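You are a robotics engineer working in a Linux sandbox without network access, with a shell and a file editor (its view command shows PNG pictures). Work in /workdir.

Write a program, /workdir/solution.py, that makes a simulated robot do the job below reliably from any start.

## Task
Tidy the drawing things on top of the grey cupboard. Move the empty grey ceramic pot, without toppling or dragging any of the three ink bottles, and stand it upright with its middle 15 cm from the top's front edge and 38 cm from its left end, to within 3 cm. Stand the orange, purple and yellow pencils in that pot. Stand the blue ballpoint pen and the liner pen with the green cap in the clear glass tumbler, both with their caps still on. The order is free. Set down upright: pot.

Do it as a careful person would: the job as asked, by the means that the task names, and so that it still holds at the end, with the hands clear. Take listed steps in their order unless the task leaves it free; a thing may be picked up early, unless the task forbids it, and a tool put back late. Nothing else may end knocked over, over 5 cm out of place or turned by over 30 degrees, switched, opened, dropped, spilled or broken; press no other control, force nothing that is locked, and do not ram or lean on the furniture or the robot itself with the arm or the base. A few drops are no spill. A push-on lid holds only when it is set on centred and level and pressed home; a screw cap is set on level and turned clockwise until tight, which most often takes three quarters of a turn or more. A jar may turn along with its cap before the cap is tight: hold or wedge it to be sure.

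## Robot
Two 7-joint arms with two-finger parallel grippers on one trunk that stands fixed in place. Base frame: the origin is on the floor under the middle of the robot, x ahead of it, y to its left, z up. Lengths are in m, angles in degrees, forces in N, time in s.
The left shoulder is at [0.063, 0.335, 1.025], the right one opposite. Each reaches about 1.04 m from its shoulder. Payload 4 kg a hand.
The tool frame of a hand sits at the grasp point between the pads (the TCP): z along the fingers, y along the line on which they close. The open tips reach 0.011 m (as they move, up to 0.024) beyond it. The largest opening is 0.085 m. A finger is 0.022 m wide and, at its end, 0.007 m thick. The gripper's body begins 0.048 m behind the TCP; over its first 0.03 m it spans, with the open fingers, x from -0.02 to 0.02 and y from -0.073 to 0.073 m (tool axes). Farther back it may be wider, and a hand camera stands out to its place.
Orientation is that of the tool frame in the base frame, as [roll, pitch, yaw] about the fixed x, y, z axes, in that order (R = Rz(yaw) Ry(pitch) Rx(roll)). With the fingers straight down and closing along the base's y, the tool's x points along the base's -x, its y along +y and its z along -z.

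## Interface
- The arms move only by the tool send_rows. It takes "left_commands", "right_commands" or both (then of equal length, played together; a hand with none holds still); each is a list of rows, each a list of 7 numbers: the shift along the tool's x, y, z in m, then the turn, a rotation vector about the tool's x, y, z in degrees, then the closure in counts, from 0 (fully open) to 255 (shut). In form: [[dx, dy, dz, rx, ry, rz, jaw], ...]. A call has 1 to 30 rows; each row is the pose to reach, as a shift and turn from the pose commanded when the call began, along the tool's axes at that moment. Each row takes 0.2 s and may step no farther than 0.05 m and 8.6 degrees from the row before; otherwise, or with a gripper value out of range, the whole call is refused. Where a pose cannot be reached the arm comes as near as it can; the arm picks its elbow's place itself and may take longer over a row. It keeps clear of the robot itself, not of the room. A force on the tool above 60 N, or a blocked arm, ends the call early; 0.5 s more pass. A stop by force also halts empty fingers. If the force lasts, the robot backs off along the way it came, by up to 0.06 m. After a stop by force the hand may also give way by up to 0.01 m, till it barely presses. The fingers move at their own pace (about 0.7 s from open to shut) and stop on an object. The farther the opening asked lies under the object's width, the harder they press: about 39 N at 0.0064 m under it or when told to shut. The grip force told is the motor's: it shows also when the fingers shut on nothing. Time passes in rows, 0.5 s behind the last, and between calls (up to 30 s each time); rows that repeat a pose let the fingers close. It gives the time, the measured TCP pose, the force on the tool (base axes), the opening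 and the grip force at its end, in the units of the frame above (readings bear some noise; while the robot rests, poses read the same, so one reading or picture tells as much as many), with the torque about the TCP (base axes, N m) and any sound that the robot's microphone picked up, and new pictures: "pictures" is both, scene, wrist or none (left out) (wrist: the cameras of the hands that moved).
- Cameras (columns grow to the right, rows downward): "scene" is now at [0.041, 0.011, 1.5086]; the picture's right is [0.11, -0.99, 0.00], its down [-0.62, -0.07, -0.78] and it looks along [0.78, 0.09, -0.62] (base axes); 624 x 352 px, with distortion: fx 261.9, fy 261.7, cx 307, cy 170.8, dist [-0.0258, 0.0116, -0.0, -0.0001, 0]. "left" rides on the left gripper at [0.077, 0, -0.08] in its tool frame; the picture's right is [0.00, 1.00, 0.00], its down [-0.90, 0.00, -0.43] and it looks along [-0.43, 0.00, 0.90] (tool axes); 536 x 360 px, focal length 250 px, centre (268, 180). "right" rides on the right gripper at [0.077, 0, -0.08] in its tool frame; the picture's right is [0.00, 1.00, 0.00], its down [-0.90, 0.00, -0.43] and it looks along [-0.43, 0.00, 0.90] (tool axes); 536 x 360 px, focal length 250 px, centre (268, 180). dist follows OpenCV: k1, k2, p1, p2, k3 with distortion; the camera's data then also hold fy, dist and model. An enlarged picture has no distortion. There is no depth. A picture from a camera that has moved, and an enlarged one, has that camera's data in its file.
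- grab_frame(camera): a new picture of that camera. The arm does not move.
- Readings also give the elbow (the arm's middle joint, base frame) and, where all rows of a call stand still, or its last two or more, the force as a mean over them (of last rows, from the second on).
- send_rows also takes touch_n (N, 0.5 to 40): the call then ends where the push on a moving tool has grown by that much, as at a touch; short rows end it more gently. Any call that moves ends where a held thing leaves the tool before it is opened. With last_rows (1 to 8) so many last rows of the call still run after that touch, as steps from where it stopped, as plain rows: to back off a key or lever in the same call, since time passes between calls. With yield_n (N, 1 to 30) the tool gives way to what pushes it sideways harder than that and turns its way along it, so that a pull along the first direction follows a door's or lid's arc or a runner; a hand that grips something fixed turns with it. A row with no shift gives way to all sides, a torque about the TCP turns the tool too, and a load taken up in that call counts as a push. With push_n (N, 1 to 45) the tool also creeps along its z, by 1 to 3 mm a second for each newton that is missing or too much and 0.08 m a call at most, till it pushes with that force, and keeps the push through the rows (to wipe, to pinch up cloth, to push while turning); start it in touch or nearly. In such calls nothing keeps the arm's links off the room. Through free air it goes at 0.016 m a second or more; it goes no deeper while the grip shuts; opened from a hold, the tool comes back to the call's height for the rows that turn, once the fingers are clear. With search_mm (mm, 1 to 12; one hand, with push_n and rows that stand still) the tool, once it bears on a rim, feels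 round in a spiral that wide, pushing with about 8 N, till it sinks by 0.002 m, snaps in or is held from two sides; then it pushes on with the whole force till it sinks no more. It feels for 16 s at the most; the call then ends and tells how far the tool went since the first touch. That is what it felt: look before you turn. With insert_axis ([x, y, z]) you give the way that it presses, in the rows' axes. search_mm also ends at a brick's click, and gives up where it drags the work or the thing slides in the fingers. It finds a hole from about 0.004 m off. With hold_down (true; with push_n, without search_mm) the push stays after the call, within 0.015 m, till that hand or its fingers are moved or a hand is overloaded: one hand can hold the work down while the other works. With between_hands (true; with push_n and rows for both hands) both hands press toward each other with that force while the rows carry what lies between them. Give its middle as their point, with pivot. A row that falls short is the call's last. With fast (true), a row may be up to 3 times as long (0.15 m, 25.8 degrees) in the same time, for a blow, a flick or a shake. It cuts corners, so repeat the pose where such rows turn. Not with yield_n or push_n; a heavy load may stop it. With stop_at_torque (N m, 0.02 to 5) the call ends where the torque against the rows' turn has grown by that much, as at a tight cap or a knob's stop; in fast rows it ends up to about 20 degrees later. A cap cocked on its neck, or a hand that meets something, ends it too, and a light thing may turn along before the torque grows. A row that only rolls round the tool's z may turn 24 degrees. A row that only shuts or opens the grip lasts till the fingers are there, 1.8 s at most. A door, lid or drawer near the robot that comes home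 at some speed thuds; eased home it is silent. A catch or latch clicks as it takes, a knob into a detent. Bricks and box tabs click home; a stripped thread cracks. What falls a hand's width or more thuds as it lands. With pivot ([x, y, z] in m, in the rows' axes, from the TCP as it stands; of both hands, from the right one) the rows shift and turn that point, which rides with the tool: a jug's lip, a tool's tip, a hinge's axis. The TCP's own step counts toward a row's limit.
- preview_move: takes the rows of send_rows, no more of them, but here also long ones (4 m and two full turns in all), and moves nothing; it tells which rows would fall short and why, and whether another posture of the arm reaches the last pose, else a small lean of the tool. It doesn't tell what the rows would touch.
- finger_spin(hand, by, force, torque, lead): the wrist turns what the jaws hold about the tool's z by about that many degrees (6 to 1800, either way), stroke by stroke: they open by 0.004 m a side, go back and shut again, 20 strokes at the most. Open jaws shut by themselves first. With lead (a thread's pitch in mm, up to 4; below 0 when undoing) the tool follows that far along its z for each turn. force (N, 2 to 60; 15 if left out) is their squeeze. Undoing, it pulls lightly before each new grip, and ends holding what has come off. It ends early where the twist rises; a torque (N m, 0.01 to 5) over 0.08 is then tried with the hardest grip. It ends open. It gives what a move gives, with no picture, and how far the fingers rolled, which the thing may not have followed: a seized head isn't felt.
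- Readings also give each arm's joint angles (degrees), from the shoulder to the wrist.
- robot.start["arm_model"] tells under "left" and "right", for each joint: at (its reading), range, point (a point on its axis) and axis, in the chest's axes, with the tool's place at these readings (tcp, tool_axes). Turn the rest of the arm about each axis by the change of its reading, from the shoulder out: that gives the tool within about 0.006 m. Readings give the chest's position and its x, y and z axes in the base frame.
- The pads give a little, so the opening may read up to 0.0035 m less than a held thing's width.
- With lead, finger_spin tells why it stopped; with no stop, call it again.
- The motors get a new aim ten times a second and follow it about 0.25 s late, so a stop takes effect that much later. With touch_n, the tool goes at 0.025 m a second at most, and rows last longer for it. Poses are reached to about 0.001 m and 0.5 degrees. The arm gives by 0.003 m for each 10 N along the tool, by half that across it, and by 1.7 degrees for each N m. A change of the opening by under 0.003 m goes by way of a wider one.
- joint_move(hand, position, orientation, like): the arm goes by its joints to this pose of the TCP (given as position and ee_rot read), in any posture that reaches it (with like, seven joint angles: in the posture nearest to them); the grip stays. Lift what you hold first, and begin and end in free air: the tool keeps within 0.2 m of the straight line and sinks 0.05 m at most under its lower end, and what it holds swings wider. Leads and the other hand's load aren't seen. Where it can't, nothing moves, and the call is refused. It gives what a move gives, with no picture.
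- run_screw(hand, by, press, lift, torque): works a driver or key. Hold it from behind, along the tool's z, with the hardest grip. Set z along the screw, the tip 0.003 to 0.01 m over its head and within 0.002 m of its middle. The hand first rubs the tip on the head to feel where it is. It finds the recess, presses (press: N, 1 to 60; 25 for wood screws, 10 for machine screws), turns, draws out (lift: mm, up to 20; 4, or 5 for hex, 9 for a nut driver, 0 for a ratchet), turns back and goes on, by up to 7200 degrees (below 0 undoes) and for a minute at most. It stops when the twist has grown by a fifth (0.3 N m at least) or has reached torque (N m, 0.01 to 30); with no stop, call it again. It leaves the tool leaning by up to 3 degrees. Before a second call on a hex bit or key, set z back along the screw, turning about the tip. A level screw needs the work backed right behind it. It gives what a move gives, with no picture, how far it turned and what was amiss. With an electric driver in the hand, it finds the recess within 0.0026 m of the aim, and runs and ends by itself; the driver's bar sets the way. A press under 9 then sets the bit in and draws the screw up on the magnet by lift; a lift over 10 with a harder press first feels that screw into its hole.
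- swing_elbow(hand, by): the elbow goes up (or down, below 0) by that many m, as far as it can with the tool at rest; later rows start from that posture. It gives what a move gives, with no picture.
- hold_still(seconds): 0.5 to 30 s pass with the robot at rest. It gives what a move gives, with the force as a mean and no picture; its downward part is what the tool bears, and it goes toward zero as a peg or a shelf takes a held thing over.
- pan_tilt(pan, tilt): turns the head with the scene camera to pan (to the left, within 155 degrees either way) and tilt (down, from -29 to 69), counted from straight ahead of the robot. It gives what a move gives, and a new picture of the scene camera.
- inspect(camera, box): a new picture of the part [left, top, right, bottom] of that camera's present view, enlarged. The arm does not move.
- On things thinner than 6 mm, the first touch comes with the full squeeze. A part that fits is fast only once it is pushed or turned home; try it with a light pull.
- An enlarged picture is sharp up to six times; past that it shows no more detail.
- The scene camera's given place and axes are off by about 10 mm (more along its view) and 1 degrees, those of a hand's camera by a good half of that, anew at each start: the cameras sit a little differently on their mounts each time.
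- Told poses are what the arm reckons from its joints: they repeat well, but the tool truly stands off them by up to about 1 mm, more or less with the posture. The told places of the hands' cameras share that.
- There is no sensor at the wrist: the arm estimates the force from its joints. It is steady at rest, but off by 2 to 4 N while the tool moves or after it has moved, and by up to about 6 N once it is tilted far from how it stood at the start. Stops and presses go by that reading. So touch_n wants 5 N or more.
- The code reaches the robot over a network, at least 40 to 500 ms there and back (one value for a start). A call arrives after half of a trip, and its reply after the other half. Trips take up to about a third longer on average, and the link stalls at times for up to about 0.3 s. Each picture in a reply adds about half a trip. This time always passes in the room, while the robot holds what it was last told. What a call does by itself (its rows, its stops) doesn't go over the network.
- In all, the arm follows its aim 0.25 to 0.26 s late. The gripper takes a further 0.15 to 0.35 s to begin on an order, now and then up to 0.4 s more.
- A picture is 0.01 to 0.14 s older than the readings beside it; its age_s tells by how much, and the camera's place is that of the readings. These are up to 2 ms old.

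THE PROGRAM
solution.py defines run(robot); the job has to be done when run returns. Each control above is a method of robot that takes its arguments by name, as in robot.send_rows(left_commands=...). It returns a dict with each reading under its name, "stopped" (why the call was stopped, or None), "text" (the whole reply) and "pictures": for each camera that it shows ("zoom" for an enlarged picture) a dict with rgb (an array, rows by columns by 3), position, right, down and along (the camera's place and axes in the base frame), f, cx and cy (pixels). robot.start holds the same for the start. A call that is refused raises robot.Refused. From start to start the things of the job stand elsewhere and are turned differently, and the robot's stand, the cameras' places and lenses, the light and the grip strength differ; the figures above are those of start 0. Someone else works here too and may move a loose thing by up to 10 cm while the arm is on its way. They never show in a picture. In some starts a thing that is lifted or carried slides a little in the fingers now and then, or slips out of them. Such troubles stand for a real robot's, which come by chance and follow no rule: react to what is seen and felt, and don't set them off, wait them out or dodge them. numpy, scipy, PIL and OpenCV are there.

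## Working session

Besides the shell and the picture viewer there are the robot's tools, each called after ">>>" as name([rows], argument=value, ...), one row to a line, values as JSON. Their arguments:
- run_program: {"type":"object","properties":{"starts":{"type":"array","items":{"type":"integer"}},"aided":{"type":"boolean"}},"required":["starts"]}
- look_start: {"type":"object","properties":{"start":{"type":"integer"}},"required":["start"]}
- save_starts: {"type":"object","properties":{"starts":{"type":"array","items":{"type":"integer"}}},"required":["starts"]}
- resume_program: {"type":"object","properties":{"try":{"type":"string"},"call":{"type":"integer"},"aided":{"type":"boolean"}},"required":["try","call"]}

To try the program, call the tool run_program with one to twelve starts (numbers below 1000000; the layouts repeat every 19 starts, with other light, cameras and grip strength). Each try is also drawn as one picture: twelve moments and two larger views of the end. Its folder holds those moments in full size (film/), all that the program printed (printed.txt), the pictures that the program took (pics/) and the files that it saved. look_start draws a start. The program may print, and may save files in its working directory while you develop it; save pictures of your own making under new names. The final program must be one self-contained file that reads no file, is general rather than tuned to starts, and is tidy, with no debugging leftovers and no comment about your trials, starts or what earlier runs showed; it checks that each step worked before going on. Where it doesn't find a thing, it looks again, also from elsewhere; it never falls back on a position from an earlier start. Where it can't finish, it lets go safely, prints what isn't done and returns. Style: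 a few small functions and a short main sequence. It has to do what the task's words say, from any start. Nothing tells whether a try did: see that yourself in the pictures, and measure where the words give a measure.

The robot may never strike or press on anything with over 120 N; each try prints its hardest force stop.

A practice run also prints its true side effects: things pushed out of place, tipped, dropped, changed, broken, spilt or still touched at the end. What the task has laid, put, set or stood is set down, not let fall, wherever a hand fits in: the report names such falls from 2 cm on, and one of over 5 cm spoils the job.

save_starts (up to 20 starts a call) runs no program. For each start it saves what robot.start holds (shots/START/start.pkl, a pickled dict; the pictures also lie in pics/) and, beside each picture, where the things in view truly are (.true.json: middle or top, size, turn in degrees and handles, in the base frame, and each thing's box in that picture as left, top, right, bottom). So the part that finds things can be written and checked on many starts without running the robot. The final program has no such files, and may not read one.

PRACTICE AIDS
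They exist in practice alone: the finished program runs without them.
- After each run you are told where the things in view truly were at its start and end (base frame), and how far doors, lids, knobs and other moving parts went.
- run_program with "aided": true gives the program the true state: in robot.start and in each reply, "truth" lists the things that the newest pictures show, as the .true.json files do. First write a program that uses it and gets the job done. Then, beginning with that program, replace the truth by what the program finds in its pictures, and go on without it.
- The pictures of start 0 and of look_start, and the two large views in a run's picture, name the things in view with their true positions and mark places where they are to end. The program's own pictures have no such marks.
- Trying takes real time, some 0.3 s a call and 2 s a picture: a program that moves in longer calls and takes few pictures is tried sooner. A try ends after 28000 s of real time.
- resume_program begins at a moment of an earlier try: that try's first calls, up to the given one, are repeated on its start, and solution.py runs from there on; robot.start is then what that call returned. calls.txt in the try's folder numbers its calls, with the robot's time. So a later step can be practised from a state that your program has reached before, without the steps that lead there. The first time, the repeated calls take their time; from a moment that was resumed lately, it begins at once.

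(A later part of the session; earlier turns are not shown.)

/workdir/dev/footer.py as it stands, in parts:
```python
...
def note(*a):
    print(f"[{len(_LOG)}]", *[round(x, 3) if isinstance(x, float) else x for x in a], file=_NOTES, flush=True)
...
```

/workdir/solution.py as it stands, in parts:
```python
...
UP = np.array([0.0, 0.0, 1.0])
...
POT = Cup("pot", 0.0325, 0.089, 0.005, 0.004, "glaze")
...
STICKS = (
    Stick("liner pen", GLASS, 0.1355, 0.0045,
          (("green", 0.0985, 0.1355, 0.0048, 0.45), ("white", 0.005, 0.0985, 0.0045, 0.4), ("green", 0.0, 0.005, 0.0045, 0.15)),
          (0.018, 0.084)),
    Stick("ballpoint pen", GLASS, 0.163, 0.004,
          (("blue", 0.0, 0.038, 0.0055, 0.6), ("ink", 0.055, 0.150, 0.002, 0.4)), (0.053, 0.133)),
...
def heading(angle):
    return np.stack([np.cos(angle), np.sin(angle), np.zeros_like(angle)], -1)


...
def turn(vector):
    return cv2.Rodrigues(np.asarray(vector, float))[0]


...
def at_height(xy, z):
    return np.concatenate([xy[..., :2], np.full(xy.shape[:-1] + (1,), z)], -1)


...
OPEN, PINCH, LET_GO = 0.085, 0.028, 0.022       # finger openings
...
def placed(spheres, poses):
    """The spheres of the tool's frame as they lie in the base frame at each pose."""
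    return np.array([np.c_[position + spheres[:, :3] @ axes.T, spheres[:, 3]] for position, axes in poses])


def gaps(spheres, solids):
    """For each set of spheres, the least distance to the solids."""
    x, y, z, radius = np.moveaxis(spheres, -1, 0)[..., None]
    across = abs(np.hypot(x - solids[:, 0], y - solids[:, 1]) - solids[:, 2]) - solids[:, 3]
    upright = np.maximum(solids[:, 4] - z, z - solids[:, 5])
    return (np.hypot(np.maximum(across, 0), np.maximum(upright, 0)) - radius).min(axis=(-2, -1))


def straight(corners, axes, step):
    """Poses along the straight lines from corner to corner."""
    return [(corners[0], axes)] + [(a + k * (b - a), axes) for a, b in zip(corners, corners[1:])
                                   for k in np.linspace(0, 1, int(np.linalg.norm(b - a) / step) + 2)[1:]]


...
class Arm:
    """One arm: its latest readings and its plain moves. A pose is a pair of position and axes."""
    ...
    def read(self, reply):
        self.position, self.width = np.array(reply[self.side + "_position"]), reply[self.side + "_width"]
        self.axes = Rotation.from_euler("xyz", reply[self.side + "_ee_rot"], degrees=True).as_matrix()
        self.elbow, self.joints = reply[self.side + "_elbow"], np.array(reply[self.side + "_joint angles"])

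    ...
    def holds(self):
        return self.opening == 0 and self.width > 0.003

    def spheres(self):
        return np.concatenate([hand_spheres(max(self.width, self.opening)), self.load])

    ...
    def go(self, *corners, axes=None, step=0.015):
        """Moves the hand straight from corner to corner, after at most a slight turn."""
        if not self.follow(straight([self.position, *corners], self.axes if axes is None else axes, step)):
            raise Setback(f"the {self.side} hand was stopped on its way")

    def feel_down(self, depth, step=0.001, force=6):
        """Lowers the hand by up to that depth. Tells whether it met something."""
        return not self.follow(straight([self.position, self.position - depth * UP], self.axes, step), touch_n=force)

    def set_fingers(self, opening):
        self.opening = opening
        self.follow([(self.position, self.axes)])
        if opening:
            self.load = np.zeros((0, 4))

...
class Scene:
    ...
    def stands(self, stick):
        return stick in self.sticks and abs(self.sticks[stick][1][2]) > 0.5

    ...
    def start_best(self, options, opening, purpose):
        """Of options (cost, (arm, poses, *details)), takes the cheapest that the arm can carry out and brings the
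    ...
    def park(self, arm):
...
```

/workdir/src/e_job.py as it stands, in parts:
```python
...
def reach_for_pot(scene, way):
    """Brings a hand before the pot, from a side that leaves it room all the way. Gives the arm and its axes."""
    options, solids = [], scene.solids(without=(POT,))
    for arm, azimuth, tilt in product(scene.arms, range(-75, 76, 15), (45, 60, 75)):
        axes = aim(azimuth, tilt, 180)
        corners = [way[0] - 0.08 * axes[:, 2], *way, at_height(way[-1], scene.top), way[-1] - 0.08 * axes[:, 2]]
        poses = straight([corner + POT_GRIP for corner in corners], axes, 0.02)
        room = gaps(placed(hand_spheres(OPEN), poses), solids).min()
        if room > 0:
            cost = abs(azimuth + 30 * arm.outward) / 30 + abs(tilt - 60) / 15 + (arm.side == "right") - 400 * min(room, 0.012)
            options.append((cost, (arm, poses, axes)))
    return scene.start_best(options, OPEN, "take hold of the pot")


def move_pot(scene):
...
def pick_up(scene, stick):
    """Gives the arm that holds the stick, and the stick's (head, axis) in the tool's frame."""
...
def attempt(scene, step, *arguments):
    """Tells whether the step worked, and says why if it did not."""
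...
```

>>> run_program(starts=[32,33,34,35,36,37,38,39,40,41,42,43])

```text
start 32: the program ran to its end; ended at 356 s after 207 calls; force stops 0; side effects: none; picture: runs/013_start32/film.png
truly, at the start (base frame, m): pen pot middle [0.78, 0.02, 0.945], turned 180.0 degrees; art cupboard top top [0.705, 0.0, 0.9], turned -90.0 degrees; coloured pencil middle [0.677, -0.11, 0.903], turned -90.0 degrees; coloured pencil middle [0.677, -0.17, 0.903], turned -90.0 degrees; coloured pencil middle [0.671, -0.23, 0.903], turned -90.0 degrees; liner pen middle [0.664, 0.13, 0.904], turned -90.0 degrees; brush glass middle [0.887, 0.248, 0.946], turned -76.0 degrees; ballpoint pen middle [0.6, 0.283, 0.904], turned -90.0 degrees; red ink bottle middle [0.78, 0.09, 0.93], turned 180.0 degrees; blue ink bottle middle [0.78, -0.05, 0.93], turned 180.0 degrees; brown ink bottle middle [0.78, -0.11, 0.93], turned 180.0 degrees; pen cap middle [0.601, 0.354, 0.905], turned -90.0 degrees; spray bottle trigger middle [0.78, -0.214, 1.125], turned to -0.0 degrees (shut 0.0, open 20.0)
truly, at the end (base frame, m): pen pot middle [0.626, -0.003, 0.945], turned 179.0 degrees; art cupboard top top [0.705, 0.0, 0.9], turned -90.0 degrees; coloured pencil middle [0.639, 0.017, 0.98], turned 142.0 degrees; coloured pencil middle [0.634, -0.025, 0.979], turned 141.0 degrees; coloured pencil middle [0.614, 0.017, 0.975], turned 141.0 degrees; liner pen middle [0.912, 0.232, 0.982], turned 52.0 degrees; brush glass middle [0.887, 0.248, 0.946], turned -76.0 degrees; ballpoint pen middle [0.886, 0.234, 0.969], turned 150.0 degrees; red ink bottle middle [0.78, 0.09, 0.93], turned 180.0 degrees; blue ink bottle middle [0.78, -0.05, 0.93], turned 180.0 degrees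; brown ink bottle middle [0.78, -0.11, 0.93], turned 180.0 degrees; ink bottle cap middle [0.6, -0.6, 0.937], turned -90.0 degrees; spray bottle trigger middle [0.78, -0.214, 1.125], turned to -0.0 degrees (shut 0.0, open 20.0); black ink bottle middle [0.6, -0.6, 0.91], turned -90.0 degrees; spray bottle middle [0.78, -0.25, 1.035], turned -90.0 degrees
truly, parts that move: spray bottle trigger turns from 0 (shut) to 20 (open) degrees: -0 at the start, -0 to -0 on the way, -0 at the end
Not done: nothing

start 33: the program ran to its end; ended at 373 s after 207 calls; force stops 0; side effects: none; picture: runs/013_start33/film.png
truly, at the start (base frame, m): pen pot middle [0.83, 0.02, 0.945], turned 180.0 degrees; art cupboard top top [0.755, 0.0, 0.9], turned -90.0 degrees; coloured pencil middle [0.727, -0.11, 0.903], turned -90.0 degrees; coloured pencil middle [0.727, -0.17, 0.903], turned -90.0 degrees; coloured pencil middle [0.721, -0.23, 0.903], turned -90.0 degrees; liner pen middle [0.714, 0.13, 0.904], turned -90.0 degrees; brush glass middle [0.762, 0.244, 0.946], turned 140.0 degrees; ballpoint pen middle [0.65, 0.283, 0.904], turned -90.0 degrees; red ink bottle middle [0.83, 0.09, 0.93], turned 180.0 degrees; blue ink bottle middle [0.83, -0.05, 0.93], turned 180.0 degrees; brown ink bottle middle [0.83, -0.11, 0.93], turned 180.0 degrees
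truly, at the end (base frame, m): pen pot middle [0.675, -0.002, 0.945], turned 179.0 degrees; art cupboard top top [0.755, 0.0, 0.9], turned -90.0 degrees; coloured pencil middle [0.69, 0.016, 0.979], turned 177.0 degrees; coloured pencil middle [0.689, -0.021, 0.98], turned 173.0 degrees; coloured pencil middle [0.652, -0.001, 0.974], turned 141.0 degrees; liner pen middle [0.785, 0.225, 0.982], turned 58.0 degrees; brush glass middle [0.762, 0.244, 0.946], turned 140.0 degrees; ballpoint pen middle [0.773, 0.251, 0.969], turned 155.0 degrees; red ink bottle middle [0.83, 0.09, 0.93], turned 180.0 degrees; blue ink bottle middle [0.83, -0.05, 0.93], turned 180.0 degrees; brown ink bottle middle [0.83, -0.11, 0.93], turned 180.0 degrees; ink bottle cap middle [0.65, -0.6, 0.937], turned -90.0 degrees; black ink bottle middle [0.65, -0.6, 0.91], turned -90.0 degrees; pen cap middle [0.81, 0.277, 1.025], turned 155.0 degrees; spray bottle trigger middle [0.83, -0.214, 1.125], turned to -0.0 degrees (shut 0.0, open 20.0); spray bottle middle [0.83, -0.25, 1.035], turned -90.0 degrees
truly, parts that move: spray bottle trigger turns from 0 (shut) to 20 (open) degrees: -0 at the start, -0 to -0 on the way, -0 at the end
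Not done: nothing

start 34: the program ran to its end; ended at 420 s after 215 calls; force stops 0; side effects: none; picture: runs/013_start34/film.png
truly, at the start (base frame, m): pen pot middle [0.78, -0.03, 0.945], turned 180.0 degrees; art cupboard top top [0.705, -0.05, 0.9], turned -90.0 degrees; coloured pencil middle [0.677, -0.16, 0.903], turned -90.0 degrees; coloured pencil middle [0.677, -0.22, 0.903], turned -90.0 degrees; coloured pencil middle [0.671, -0.28, 0.903], turned -90.0 degrees; liner pen middle [0.664, 0.08, 0.904], turned -90.0 degrees; brush glass middle [0.838, 0.148, 0.946], turned 92.0 degrees; ballpoint pen middle [0.6, 0.233, 0.904], turned -90.0 degrees; red ink bottle middle [0.78, 0.04, 0.93], turned 180.0 degrees; blue ink bottle middle [0.78, -0.1, 0.93], turned 180.0 degrees; brown ink bottle middle [0.78, -0.16, 0.93], turned 180.0 degrees; spray bottle trigger middle [0.78, -0.264, 1.125], turned to -0.0 degrees (shut 0.0, open 20.0); pen cap middle [0.601, 0.304, 0.905], turned -90.0 degrees; spray bottle middle [0.78, -0.3, 1.035], turned -90.0 degrees
truly, at the end (base frame, m): pen pot middle [0.623, -0.054, 0.945], turned 178.0 degrees; art cupboard top top [0.705, -0.05, 0.9], turned -90.0 degrees; coloured pencil middle [0.639, -0.036, 0.979], turned 134.0 degrees; coloured pencil middle [0.618, -0.078, 0.98], turned 128.0 degrees; coloured pencil middle [0.605, -0.04, 0.975], turned 145.0 degrees; liner pen middle [0.859, 0.127, 0.982], turned 47.0 degrees; brush glass middle [0.838, 0.148, 0.946], turned 92.0 degrees; ballpoint pen middle [0.866, 0.157, 0.983], turned 144.0 degrees; red ink bottle middle [0.78, 0.04, 0.93], turned 180.0 degrees; blue ink bottle middle [0.78, -0.1, 0.93], turned 180.0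 degrees; brown ink bottle middle [0.78, -0.16, 0.93], turned 180.0 degrees; spray bottle trigger middle [0.78, -0.264, 1.125], turned to -0.0 degrees (shut 0.0, open 20.0); ink bottle cap middle [0.6, -0.65, 0.937], turned -90.0 degrees; spray bottle middle [0.78, -0.3, 1.035], turned -90.0 degrees; black ink bottle middle [0.6, -0.65, 0.91], turned -90.0 degrees
truly, parts that move: spray bottle trigger turns from 0 (shut) to 20 (open) degrees: -0 at the start, -0 to -0 on the way, -0 at the end
Not done: nothing

start 35: the program ran to its end; ended at 374 s after 206 calls; force stops 0; side effects: none; picture: runs/013_start35/film.png
truly, at the start (base frame, m): pen pot middle [0.78, -0.03, 0.945], turned 180.0 degrees; art cupboard top top [0.705, -0.05, 0.9], turned -90.0 degrees; coloured pencil middle [0.677, -0.16, 0.903], turned -90.0 degrees; coloured pencil middle [0.677, -0.22, 0.903], turned -90.0 degrees; coloured pencil middle [0.671, -0.28, 0.903], turned -90.0 degrees; liner pen middle [0.664, 0.08, 0.904], turned -90.0 degrees; brush glass middle [0.805, 0.227, 0.946], turned 23.0 degrees; ballpoint pen middle [0.6, 0.233, 0.904], turned -90.0 degrees; red ink bottle middle [0.78, 0.04, 0.93], turned 180.0 degrees; blue ink bottle middle [0.78, -0.1, 0.93], turned 180.0 degrees; brown ink bottle middle [0.78, -0.16, 0.93], turned 180.0 degrees; pen cap middle [0.601, 0.304, 0.905], turned -90.0 degrees
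truly, at the end (base frame, m): pen pot middle [0.625, -0.052, 0.945], turned 180.0 degrees; art cupboard top top [0.705, -0.05, 0.9], turned -90.0 degrees; coloured pencil middle [0.641, -0.034, 0.979], turned 138.0 degrees; coloured pencil middle [0.602, -0.06, 0.98], turned 138.0 degrees; coloured pencil middle [0.637, -0.072, 0.974], turned 153.0 degrees; liner pen middle [0.827, 0.209, 0.982], turned 55.0 degrees; brush glass middle [0.805, 0.227, 0.946], turned 23.0 degrees; ballpoint pen middle [0.808, 0.245, 0.971], turned 118.0 degrees; red ink bottle middle [0.78, 0.04, 0.93], turned 180.0 degrees; blue ink bottle middle [0.78, -0.1, 0.93], turned 180.0 degrees; brown ink bottle middle [0.78, -0.16, 0.93], turned 180.0 degrees; spray bottle trigger middle [0.78, -0.264, 1.125], turned to -0.0 degrees (shut 0.0, open 20.0); pen cap middle [0.784, 0.28, 1.029], turned 118.0 degrees; ink bottle cap middle [0.6, -0.65, 0.937], turned -90.0 degrees; spray bottle middle [0.78, -0.3, 1.035], turned -90.0 degrees; black ink bottle middle [0.6, -0.65, 0.91], turned -90.0 degrees
truly, parts that move: spray bottle trigger turns from 0 (shut) to 20 (open) degrees: -0 at the start, -0 to -0 on the way, -0 at the end
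Not done: nothing

start 36: the program ran to its end; ended at 365 s after 209 calls; force stops 0; side effects: none; picture: runs/013_start36/film.png
truly, at the start (base frame, m): pen pot middle [0.78, 0.07, 0.945], turned 180.0 degrees; art cupboard top top [0.705, 0.05, 0.9], turned -90.0 degrees; coloured pencil middle [0.677, -0.06, 0.903], turned -90.0 degrees; coloured pencil middle [0.677, -0.12, 0.903], turned -90.0 degrees; coloured pencil middle [0.671, -0.18, 0.903], turned -90.0 degrees; liner pen middle [0.664, 0.18, 0.904], turned -90.0 degrees; brush glass middle [0.86, 0.35, 0.946], turned -55.0 degrees; ballpoint pen middle [0.6, 0.333, 0.904], turned -90.0 degrees; red ink bottle middle [0.78, 0.14, 0.93], turned 180.0 degrees; blue ink bottle middle [0.78, 0.0, 0.93], turned 180.0 degrees; brown ink bottle middle [0.78, -0.06, 0.93], turned 180.0 degrees; pen cap middle [0.601, 0.404, 0.905], turned -90.0 degrees; spray bottle trigger middle [0.78, -0.164, 1.125], turned to -0.0 degrees (shut 0.0, open 20.0); pen cap middle [0.717, 0.18, 0.904], turned -90.0 degrees
truly, at the end (base frame, m): pen pot middle [0.623, 0.044, 0.945], turned 180.0 degrees; art cupboard top top [0.705, 0.05, 0.9], turned -90.0 degrees; coloured pencil middle [0.636, 0.064, 0.979], turned 150.0 degrees; coloured pencil middle [0.602, 0.033, 0.98], turned 144.0 degrees; coloured pencil middle [0.638, 0.027, 0.974], turned 176.0 degrees; liner pen middle [0.883, 0.333, 0.982], turned 59.0 degrees; brush glass middle [0.86, 0.35, 0.946], turned -55.0 degrees; ballpoint pen middle [0.873, 0.355, 0.969], turned 161.0 degrees; red ink bottle middle [0.78, 0.14, 0.93], turned 180.0 degrees; blue ink bottle middle [0.78, 0.0, 0.93], turned 180.0 degrees; brown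 ink bottle middle [0.78, -0.06, 0.93], turned 180.0 degrees; ink bottle cap middle [0.6, -0.55, 0.937], turned -90.0 degrees; black ink bottle middle [0.6, -0.55, 0.91], turned -90.0 degrees; spray bottle trigger middle [0.78, -0.164, 1.125], turned to -0.0 degrees (shut 0.0, open 20.0); spray bottle middle [0.78, -0.2, 1.035], turned -90.0 degrees; mount board middle [0.56, -0.73, 0.881], turned -88.0 degrees
truly, parts that move: spray bottle trigger turns from 0 (shut) to 20 (open) degrees: -0 at the start, -0 to -0 on the way, -0 at the end
Not done: nothing

start 37: the program ran to its end; ended at 396 s after 204 calls; force stops 0; side effects: none; picture: runs/013_start37/film.png
truly, at the start (base frame, m): pen pot middle [0.78, 0.02, 0.945], turned 180.0 degrees; art cupboard top top [0.705, 0.0, 0.9], turned -90.0 degrees; coloured pencil middle [0.677, -0.11, 0.903], turned -90.0 degrees; coloured pencil middle [0.677, -0.17, 0.903], turned -90.0 degrees; coloured pencil middle [0.671, -0.23, 0.903], turned -90.0 degrees; liner pen middle [0.664, 0.13, 0.904], turned -90.0 degrees; brush glass middle [0.779, 0.322, 0.946], turned 111.0 degrees; ballpoint pen middle [0.6, 0.283, 0.904], turned -90.0 degrees; red ink bottle middle [0.78, 0.09, 0.93], turned 180.0 degrees; blue ink bottle middle [0.78, -0.05, 0.93], turned 180.0 degrees; brown ink bottle middle [0.78, -0.11, 0.93], turned 180.0 degrees; pen cap middle [0.601, 0.354, 0.905], turned -90.0 degrees
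truly, at the end (base frame, m): pen pot middle [0.624, -0.004, 0.945], turned 176.0 degrees; art cupboard top top [0.705, 0.0, 0.9], turned -90.0 degrees; coloured pencil middle [0.64, 0.014, 0.98], turned 113.0 degrees; coloured pencil middle [0.601, -0.012, 0.98], turned 111.0 degrees; coloured pencil middle [0.63, -0.025, 0.974], turned 172.0 degrees; liner pen middle [0.803, 0.307, 0.982], turned 42.0 degrees; brush glass middle [0.779, 0.322, 0.946], turned 111.0 degrees; ballpoint pen middle [0.779, 0.34, 0.971], turned 144.0 degrees; red ink bottle middle [0.78, 0.09, 0.93], turned 180.0 degrees; blue ink bottle middle [0.78, -0.05, 0.93], turned 180.0 degrees; brown ink bottle middle [0.78, -0.11, 0.93], turned 180.0 degrees; pen cap middle [0.75, 0.372, 1.029], turned 144.0 degrees; ink bottle cap middle [0.6, -0.6, 0.937], turned -90.0 degrees; spray bottle trigger middle [0.78, -0.214, 1.125], turned to -0.0 degrees (shut 0.0, open 20.0); black ink bottle middle [0.6, -0.6, 0.91], turned -90.0 degrees; spray bottle middle [0.78, -0.25, 1.035], turned -90.0 degrees
truly, parts that move: spray bottle trigger turns from 0 (shut) to 20 (open) degrees: -0 at the start, -0 to -0 on the way, -0 at the end
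Not done: nothing

start 38: the program ran to its end; ended at 408 s after 204 calls; force stops 0; side effects: none; picture: runs/013_start38/film.png
truly, at the start (base frame, m): pen pot middle [0.78, 0.02, 0.945], turned 180.0 degrees; art cupboard top top [0.705, 0.0, 0.9], turned -90.0 degrees; coloured pencil middle [0.677, -0.11, 0.903], turned -90.0 degrees; coloured pencil middle [0.677, -0.17, 0.903], turned -90.0 degrees; coloured pencil middle [0.671, -0.23, 0.903], turned -90.0 degrees; liner pen middle [0.664, 0.13, 0.904], turned -90.0 degrees; brush glass middle [0.825, 0.235, 0.946], turned -136.0 degrees; ballpoint pen middle [0.6, 0.283, 0.904], turned -90.0 degrees; red ink bottle middle [0.78, 0.09, 0.93], turned 180.0 degrees; blue ink bottle middle [0.78, -0.05, 0.93], turned 180.0 degrees; brown ink bottle middle [0.78, -0.11, 0.93], turned 180.0 degrees; pen cap middle [0.601, 0.354, 0.905], turned -90.0 degrees; spray bottle trigger middle [0.78, -0.214, 1.125], turned to -0.0 degrees (shut 0.0, open 20.0)
truly, at the end (base frame, m): pen pot middle [0.632, -0.004, 0.945], turned 180.0 degrees; art cupboard top top [0.705, 0.0, 0.9], turned -90.0 degrees; coloured pencil middle [0.647, 0.014, 0.979], turned 171.0 degrees; coloured pencil middle [0.608, -0.001, 0.98], turned 110.0 degrees; coloured pencil middle [0.627, -0.026, 0.974], turned 172.0 degrees; liner pen middle [0.85, 0.219, 0.982], turned 73.0 degrees; brush glass middle [0.825, 0.235, 0.946], turned -136.0 degrees; ballpoint pen middle [0.824, 0.259, 0.977], turned 131.0 degrees; red ink bottle middle [0.78, 0.09, 0.93], turned 180.0 degrees; blue ink bottle middle [0.78, -0.05, 0.93], turned 180.0 degrees; brown ink bottle middle [0.78, -0.11, 0.93], turned 180.0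 degrees; ink bottle cap middle [0.6, -0.6, 0.937], turned -90.0 degrees; spray bottle trigger middle [0.78, -0.214, 1.125], turned to -0.0 degrees (shut 0.0, open 20.0); black ink bottle middle [0.6, -0.6, 0.91], turned -90.0 degrees; pen cap middle [0.817, 0.291, 1.041], turned 131.0 degrees; spray bottle middle [0.78, -0.25, 1.035], turned -90.0 degrees
truly, parts that move: spray bottle trigger turns from 0 (shut) to 20 (open) degrees: -0 at the start, -0 to -0 on the way, -0 at the end
Not done: nothing

start 39: the program ran to its end; ended at 372 s after 202 calls; force stops 0; side effects: none; picture: runs/013_start39/film.png
truly, at the start (base frame, m): pen pot middle [0.83, 0.07, 0.945], turned 180.0 degrees; art cupboard top top [0.755, 0.05, 0.9], turned -90.0 degrees; coloured pencil middle [0.727, -0.06, 0.903], turned -90.0 degrees; coloured pencil middle [0.727, -0.12, 0.903], turned -90.0 degrees; coloured pencil middle [0.721, -0.18, 0.903], turned -90.0 degrees; liner pen middle [0.714, 0.18, 0.904], turned -90.0 degrees; brush glass middle [0.772, 0.3, 0.946], turned -153.0 degrees; ballpoint pen middle [0.65, 0.333, 0.904], turned -90.0 degrees; red ink bottle middle [0.83, 0.14, 0.93], turned 180.0 degrees; blue ink bottle middle [0.83, 0.0, 0.93], turned 180.0 degrees; brown ink bottle middle [0.83, -0.06, 0.93], turned 180.0 degrees
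truly, at the end (base frame, m): pen pot middle [0.677, 0.046, 0.945], turned 180.0 degrees; art cupboard top top [0.755, 0.05, 0.9], turned -90.0 degrees; coloured pencil middle [0.692, 0.065, 0.979], turned 147.0 degrees; coloured pencil middle [0.653, 0.045, 0.98], turned 144.0 degrees; coloured pencil middle [0.685, 0.025, 0.975], turned 147.0 degrees; liner pen middle [0.795, 0.283, 0.982], turned 60.0 degrees; brush glass middle [0.772, 0.3, 0.946], turned -153.0 degrees; ballpoint pen middle [0.772, 0.317, 0.971], turned 65.0 degrees; red ink bottle middle [0.83, 0.14, 0.93], turned 180.0 degrees; blue ink bottle middle [0.83, 0.0, 0.93], turned 180.0 degrees; brown ink bottle middle [0.83, -0.06, 0.93], turned 180.0 degrees; pen cap middle [0.744, 0.35, 1.028], turned 65.0 degrees; ink bottle cap middle [0.65, -0.55, 0.937], turned -90.0 degrees; black ink bottle middle [0.65, -0.55, 0.91], turned -90.0 degrees; spray bottle trigger middle [0.83, -0.164, 1.125], turned to -0.0 degrees (shut 0.0, open 20.0); spray bottle middle [0.83, -0.2, 1.035], turned -90.0 degrees
truly, parts that move: spray bottle trigger turns from 0 (shut) to 20 (open) degrees: -0 at the start, -0 to -0 on the way, -0 at the end
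Not done: nothing

start 40: the program ran to its end; ended at 357 s after 203 calls; force stops 0; side effects: none; picture: runs/013_start40/film.png
truly, at the start (base frame, m): pen pot middle [0.78, 0.07, 0.945], turned -180.0 degrees; art cupboard top top [0.705, 0.05, 0.9], turned -90.0 degrees; coloured pencil middle [0.677, -0.06, 0.903], turned -90.0 degrees; coloured pencil middle [0.677, -0.12, 0.903], turned -90.0 degrees; coloured pencil middle [0.672, -0.18, 0.903], turned -90.0 degrees; liner pen middle [0.664, 0.18, 0.904], turned -90.0 degrees; brush glass middle [0.778, 0.319, 0.946], turned -1.0 degrees; ballpoint pen middle [0.6, 0.333, 0.904], turned -90.0 degrees; red ink bottle middle [0.78, 0.14, 0.93], turned 180.0 degrees; blue ink bottle middle [0.78, 0.0, 0.93], turned 180.0 degrees; brown ink bottle middle [0.78, -0.06, 0.93], turned 180.0 degrees; pen cap middle [0.601, 0.405, 0.905], turned -90.0 degrees; pen cap middle [0.717, 0.18, 0.904], turned -90.0 degrees
truly, at the end (base frame, m): pen pot middle [0.623, 0.048, 0.945], turned 180.0 degrees; art cupboard top top [0.705, 0.05, 0.9], turned -90.0 degrees; coloured pencil middle [0.637, 0.068, 0.979], turned 147.0 degrees; coloured pencil middle [0.631, 0.025, 0.979], turned 148.0 degrees; coloured pencil middle [0.604, 0.06, 0.975], turned 145.0 degrees; liner pen middle [0.801, 0.305, 0.98], turned 70.0 degrees; brush glass middle [0.778, 0.319, 0.946], turned -1.0 degrees; ballpoint pen middle [0.777, 0.336, 0.971], turned 48.0 degrees; red ink bottle middle [0.78, 0.14, 0.93], turned 180.0 degrees; blue ink bottle middle [0.78, 0.0, 0.93], turned 180.0 degrees; brown ink bottle middle [0.78, -0.06, 0.93], turned 180.0 degrees; pen cap middle [0.749, 0.369, 1.028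], turned 48.0 degrees; ink bottle cap middle [0.6, -0.55, 0.937], turned -90.0 degrees; black ink bottle middle [0.6, -0.55, 0.91], turned -90.0 degrees; spray bottle trigger middle [0.78, -0.163, 1.125], turned to -0.0 degrees (shut 0.0, open 20.0); spray bottle middle [0.78, -0.2, 1.035], turned -90.0 degrees
truly, parts that move: spray bottle trigger turns from 0 (shut) to 20 (open) degrees: -0 at the start, -0 to -0 on the way, -0 at the end
Not done: nothing

start 41: the program ran to its end; ended at 356 s after 206 calls; force stops 0; side effects: none; picture: runs/013_start41/film.png
truly, at the start (base frame, m): pen pot middle [0.78, 0.02, 0.945], turned -180.0 degrees; art cupboard top top [0.705, 0.0, 0.9], turned -90.0 degrees; coloured pencil middle [0.677, -0.11, 0.903], turned -90.0 degrees; coloured pencil middle [0.677, -0.17, 0.903], turned -90.0 degrees; coloured pencil middle [0.672, -0.23, 0.903], turned -90.0 degrees; liner pen middle [0.664, 0.13, 0.904], turned -90.0 degrees; brush glass middle [0.891, 0.073, 0.946], turned -54.0 degrees; ballpoint pen middle [0.6, 0.283, 0.904], turned -90.0 degrees; red ink bottle middle [0.78, 0.09, 0.93], turned 180.0 degrees; blue ink bottle middle [0.78, -0.05, 0.93], turned 180.0 degrees; brown ink bottle middle [0.78, -0.11, 0.93], turned 180.0 degrees; pen cap middle [0.601, 0.355, 0.905], turned -90.0 degrees; spray bottle trigger middle [0.78, -0.213, 1.125], turned to -0.0 degrees (shut 0.0, open 20.0)
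truly, at the end (base frame, m): pen pot middle [0.625, -0.005, 0.945], turned 179.0 degrees; art cupboard top top [0.705, 0.0, 0.9], turned -90.0 degrees; coloured pencil middle [0.64, 0.014, 0.979], turned 145.0 degrees; coloured pencil middle [0.602, 0.0, 0.98], turned 111.0 degrees; coloured pencil middle [0.632, -0.026, 0.974], turned 144.0 degrees; liner pen middle [0.91, 0.051, 0.982], turned 44.0 degrees; brush glass middle [0.891, 0.073, 0.946], turned -54.0 degrees; ballpoint pen middle [0.888, 0.086, 0.969], turned 126.0 degrees; red ink bottle middle [0.78, 0.09, 0.93], turned 180.0 degrees; blue ink bottle middle [0.78, -0.05, 0.93], turned 180.0 degrees; brown ink bottle middle [0.78, -0.11, 0.93], turned 180.0 degrees; ink bottle cap middle [0.6, -0.6, 0.937], turned -90.0 degrees; spray bottle trigger middle [0.78, -0.213, 1.125], turned to -0.0 degrees (shut 0.0, open 20.0); black ink bottle middle [0.6, -0.6, 0.91], turned -90.0 degrees; spray bottle middle [0.78, -0.25, 1.035], turned -90.0 degrees
truly, parts that move: spray bottle trigger turns from 0 (shut) to 20 (open) degrees: -0 at the start, -0 to -0 on the way, -0 at the end
Not done: nothing

start 42: the program ran to its end; ended at 412 s after 236 calls; force stops 0; side effects: none; picture: runs/013_start42/film.png
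truly, at the start (base frame, m): pen pot middle [0.83, 0.02, 0.945], turned 180.0 degrees; art cupboard top top [0.755, 0.0, 0.9], turned -90.0 degrees; coloured pencil middle [0.727, -0.11, 0.903], turned -90.0 degrees; coloured pencil middle [0.727, -0.17, 0.903], turned -90.0 degrees; coloured pencil middle [0.721, -0.23, 0.903], turned -90.0 degrees; liner pen middle [0.714, 0.13, 0.904], turned -90.0 degrees; brush glass middle [0.946, 0.016, 0.946], turned 179.0 degrees; ballpoint pen middle [0.65, 0.283, 0.904], turned -90.0 degrees; red ink bottle middle [0.83, 0.09, 0.93], turned 180.0 degrees; blue ink bottle middle [0.83, -0.05, 0.93], turned 180.0 degrees; brown ink bottle middle [0.83, -0.11, 0.93], turned 180.0 degrees
truly, at the end (base frame, m): pen pot middle [0.681, -0.006, 0.945], turned 180.0 degrees; art cupboard top top [0.755, 0.0, 0.9], turned -90.0 degrees; coloured pencil middle [0.695, 0.013, 0.979], turned 142.0 degrees; coloured pencil middle [0.657, -0.003, 0.98], turned 110.0 degrees; coloured pencil middle [0.687, -0.028, 0.974], turned 148.0 degrees; liner pen middle [0.945, -0.013, 0.983], turned 39.0 degrees; brush glass middle [0.946, 0.016, 0.946], turned 179.0 degrees; ballpoint pen middle [0.946, 0.03, 0.969], turned 109.0 degrees; red ink bottle middle [0.83, 0.09, 0.93], turned 180.0 degrees; blue ink bottle middle [0.83, -0.05, 0.93], turned 180.0 degrees; brown ink bottle middle [0.83, -0.11, 0.93], turned 180.0 degrees; ink bottle cap middle [0.65, -0.6, 0.937], turned -90.0 degrees; black ink bottle middle [0.65, -0.6, 0.91], turned -90.0 degrees; spray bottle trigger middle [0.83, -0.214, 1.125], turned to -0.0 degrees (shut 0.0, open 20.0); spray bottle middle [0.83, -0.25, 1.035], turned -90.0 degrees
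truly, parts that move: spray bottle trigger turns from 0 (shut) to 20 (open) degrees: -0 at the start, -0 to -0 on the way, -0 at the end
Not done: nothing

start 43: the program ran to its end; ended at 360 s after 204 calls; force stops 0; side effects: none; picture: runs/013_start43/film.png
truly, at the start (base frame, m): pen pot middle [0.78, 0.02, 0.945], turned -180.0 degrees; art cupboard top top [0.705, 0.0, 0.9], turned -90.0 degrees; coloured pencil middle [0.677, -0.11, 0.903], turned -90.0 degrees; coloured pencil middle [0.677, -0.17, 0.903], turned -90.0 degrees; coloured pencil middle [0.672, -0.23, 0.903], turned -90.0 degrees; liner pen middle [0.664, 0.13, 0.904], turned -90.0 degrees; brush glass middle [0.796, 0.21, 0.946], turned 140.0 degrees; ballpoint pen middle [0.6, 0.283, 0.904], turned -90.0 degrees; red ink bottle middle [0.78, 0.09, 0.93], turned 180.0 degrees; blue ink bottle middle [0.78, -0.05, 0.93], turned 180.0 degrees; brown ink bottle middle [0.78, -0.11, 0.93], turned 180.0 degrees; pen cap middle [0.601, 0.355, 0.905], turned -90.0 degrees; spray bottle trigger middle [0.78, -0.213, 1.125], turned to -0.0 degrees (shut 0.0, open 20.0)
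truly, at the end (base frame, m): pen pot middle [0.624, -0.002, 0.945], turned 179.0 degrees; art cupboard top top [0.705, 0.0, 0.9], turned -90.0 degrees; coloured pencil middle [0.64, 0.016, 0.979], turned 139.0 degrees; coloured pencil middle [0.6, 0.001, 0.98], turned 139.0 degrees; coloured pencil middle [0.63, -0.024, 0.974], turned 143.0 degrees; liner pen middle [0.819, 0.193, 0.982], turned 58.0 degrees; brush glass middle [0.796, 0.21, 0.946], turned 140.0 degrees; ballpoint pen middle [0.795, 0.236, 0.979], turned 130.0 degrees; red ink bottle middle [0.78, 0.09, 0.93], turned 180.0 degrees; blue ink bottle middle [0.78, -0.05, 0.93], turned 180.0 degrees; brown ink bottle middle [0.78, -0.11, 0.93], turned 180.0 degrees; ink bottle cap middle [0.6, -0.6, 0.937], turned -90.0 degrees; spray bottle trigger middle [0.78, -0.213, 1.125], turned to -0.0 degrees (shut 0.0, open 20.0); pen cap middle [0.784, 0.263, 1.044], turned 130.0 degrees; black ink bottle middle [0.6, -0.6, 0.91], turned -90.0 degrees; spray bottle middle [0.78, -0.25, 1.035], turned -90.0 degrees
truly, parts that move: spray bottle trigger turns from 0 (shut) to 20 (open) degrees: -0 at the start, -0 to -0 on the way, -0 at the end
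Not done: nothing
```

```bash
cd /workdir && python - <<'EOF'
def sub(path, old, new):
    s=open(path).read(); assert s.count(old)==1,(path,old,s.count(old)); open(path,'w').write(s.replace(old,new))
sub('src/e_job.py','corners = [way[0] - 0.08 * axes[:, 2], *way, at_height(way[-1], scene.top), way[-1] - 0.08 * axes[:, 2]]',
 'back = 0.02 * UP - 0.08 * axes[:, 2]\n        corners = [way[0] + back, *way, at_height(way[-1], scene.top), way[-1] + back]')
EOF
cat > dev/chaos.py <<'EOF'

# CHAOS
_rng = None
def _shuffle_stick(scene, stick):
    arm, held = pick_up(scene, stick)
    p0, a0 = arm.position, arm.axes
    arm.go(p0 + 0.03 * UP)
    mid = p0 + a0 @ (held[0] + held[1] * stick.length / 2); opts = []
    solids = scene.solids(without=("top",))
    for _ in range(300):
        R = turn(UP * _rng.uniform(-0.9, 0.9)); d = heading(_rng.uniform(0, 6.28)) * _rng.uniform(0.05, 0.1)
        p, a = mid + d + R @ (p0 - mid), R @ a0
        load = placed(arm.load, [(p, a)])
        if gaps(placed(arm.spheres(), [(p, a)]), solids).min() > 0.003 and (load[0, :, :3] @ scene.normals.T < scene.distances - 0.015).all():
            opts.append((_rng.random(), (arm, straight([p + 0.03 * UP, p], a, 0.03))))
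    scene.start_best(opts, 0, "shuffle")
    arm.feel_down(0.045, step=0.0015); arm.set_fingers(PINCH)
    scene.sticks[stick] = arm.position + arm.axes @ held[0], arm.axes @ held[1]
    note("SHUFFLED", stick.name, scene.sticks[stick]); arm.go(arm.position + 0.05 * UP); scene.park(arm)
def _shuffle_pot(scene):
    for _ in range(300):
        g = at_height(scene.rims[POT], scene.top) + heading(_rng.uniform(0, 6.28)) * _rng.uniform(0.06, 0.1)
        if gaps(np.array([[(*(g + z * UP), 0.035) for z in (0.004, 0.04)]]), scene.solids(without=("top", POT)))[0] > 0.006: break
    scene.pot_goal = lambda: g
    try: move_pot(scene)
    finally: del scene.pot_goal
    note("SHUFFLED pot", g); scene.park(scene.arms[0]); scene.park(scene.arms[1])
_put, _insert, _follow, _done = put_in_place, insert, Arm.follow, set()
def put_in_place(scene, thing):
    global _rng
    if _rng is None:
        _rng = np.random.default_rng(int(abs(scene.robot.start["left_position"][0]) * 1e6) + SEED)
        if MOVES:
            old = dict(scene.sticks), dict(scene.rims)
            for k in _rng.permutation(5)[:3]: attempt(scene, _shuffle_stick, STICKS[k])
            attempt(scene, _shuffle_pot); scene.rims = old[1]; note("CHAOS READY")
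    _put(scene, thing)
def insert(scene, arm, stick, held):
    if MOVES and stick.cup not in _done and _rng.random() < 0.5:
        _done.add(stick.cup); d = heading(_rng.uniform(0, 6.28)) * _rng.uniform(0.04, 0.1); note("STALE", stick.cup.name, d)
        scene.rims[stick.cup] = scene.rims[stick.cup] + d
        for k, (h, a) in scene.sticks.items():
            if k.cup == stick.cup and scene.stands(k): scene.sticks[k] = h + d, a
    if DROPS and stick not in _done and _rng.random() < 0.5:
        _done.add(stick); arm.drop_in = int(_rng.integers(1, DROPS))
    _insert(scene, arm, stick, held)
def follow(self, poses, **options):
    n = getattr(self, "drop_in", None)
    if n is not None and self.holds():
        if n < len(poses):
            self.drop_in = None; _follow(self, poses[:n + 1]); note("DROP", self.position, self.axes[:, 0])
            self.opening = 0.02; _follow(self, [(self.position, self.axes)]); self.opening = 0; _follow(self, [(self.position, self.axes)])
            return False
        self.drop_in = n - len(poses)
    return _follow(self, poses, **options)
Arm.follow = follow
EOF
cat > build.sh <<'EOF'
#!/bin/sh
# build.sh dev|final|chaos "SEED, MOVES, DROPS"
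cd /workdir
case "$1" in
final) cat src/*.py | grep -v '^ *note(' | grep -v ': note(' > solution.py;;
chaos) cat src/*.py dev/footer.py dev/chaos.py > solution.py; echo "SEED, MOVES, DROPS = $2" >> solution.py;;
*) cat src/*.py dev/footer.py > solution.py;;
esac
python -m py_compile solution.py && wc -l solution.py
EOF
./build.sh chaos "0, True, 0"
```

```text
1025 solution.py
```

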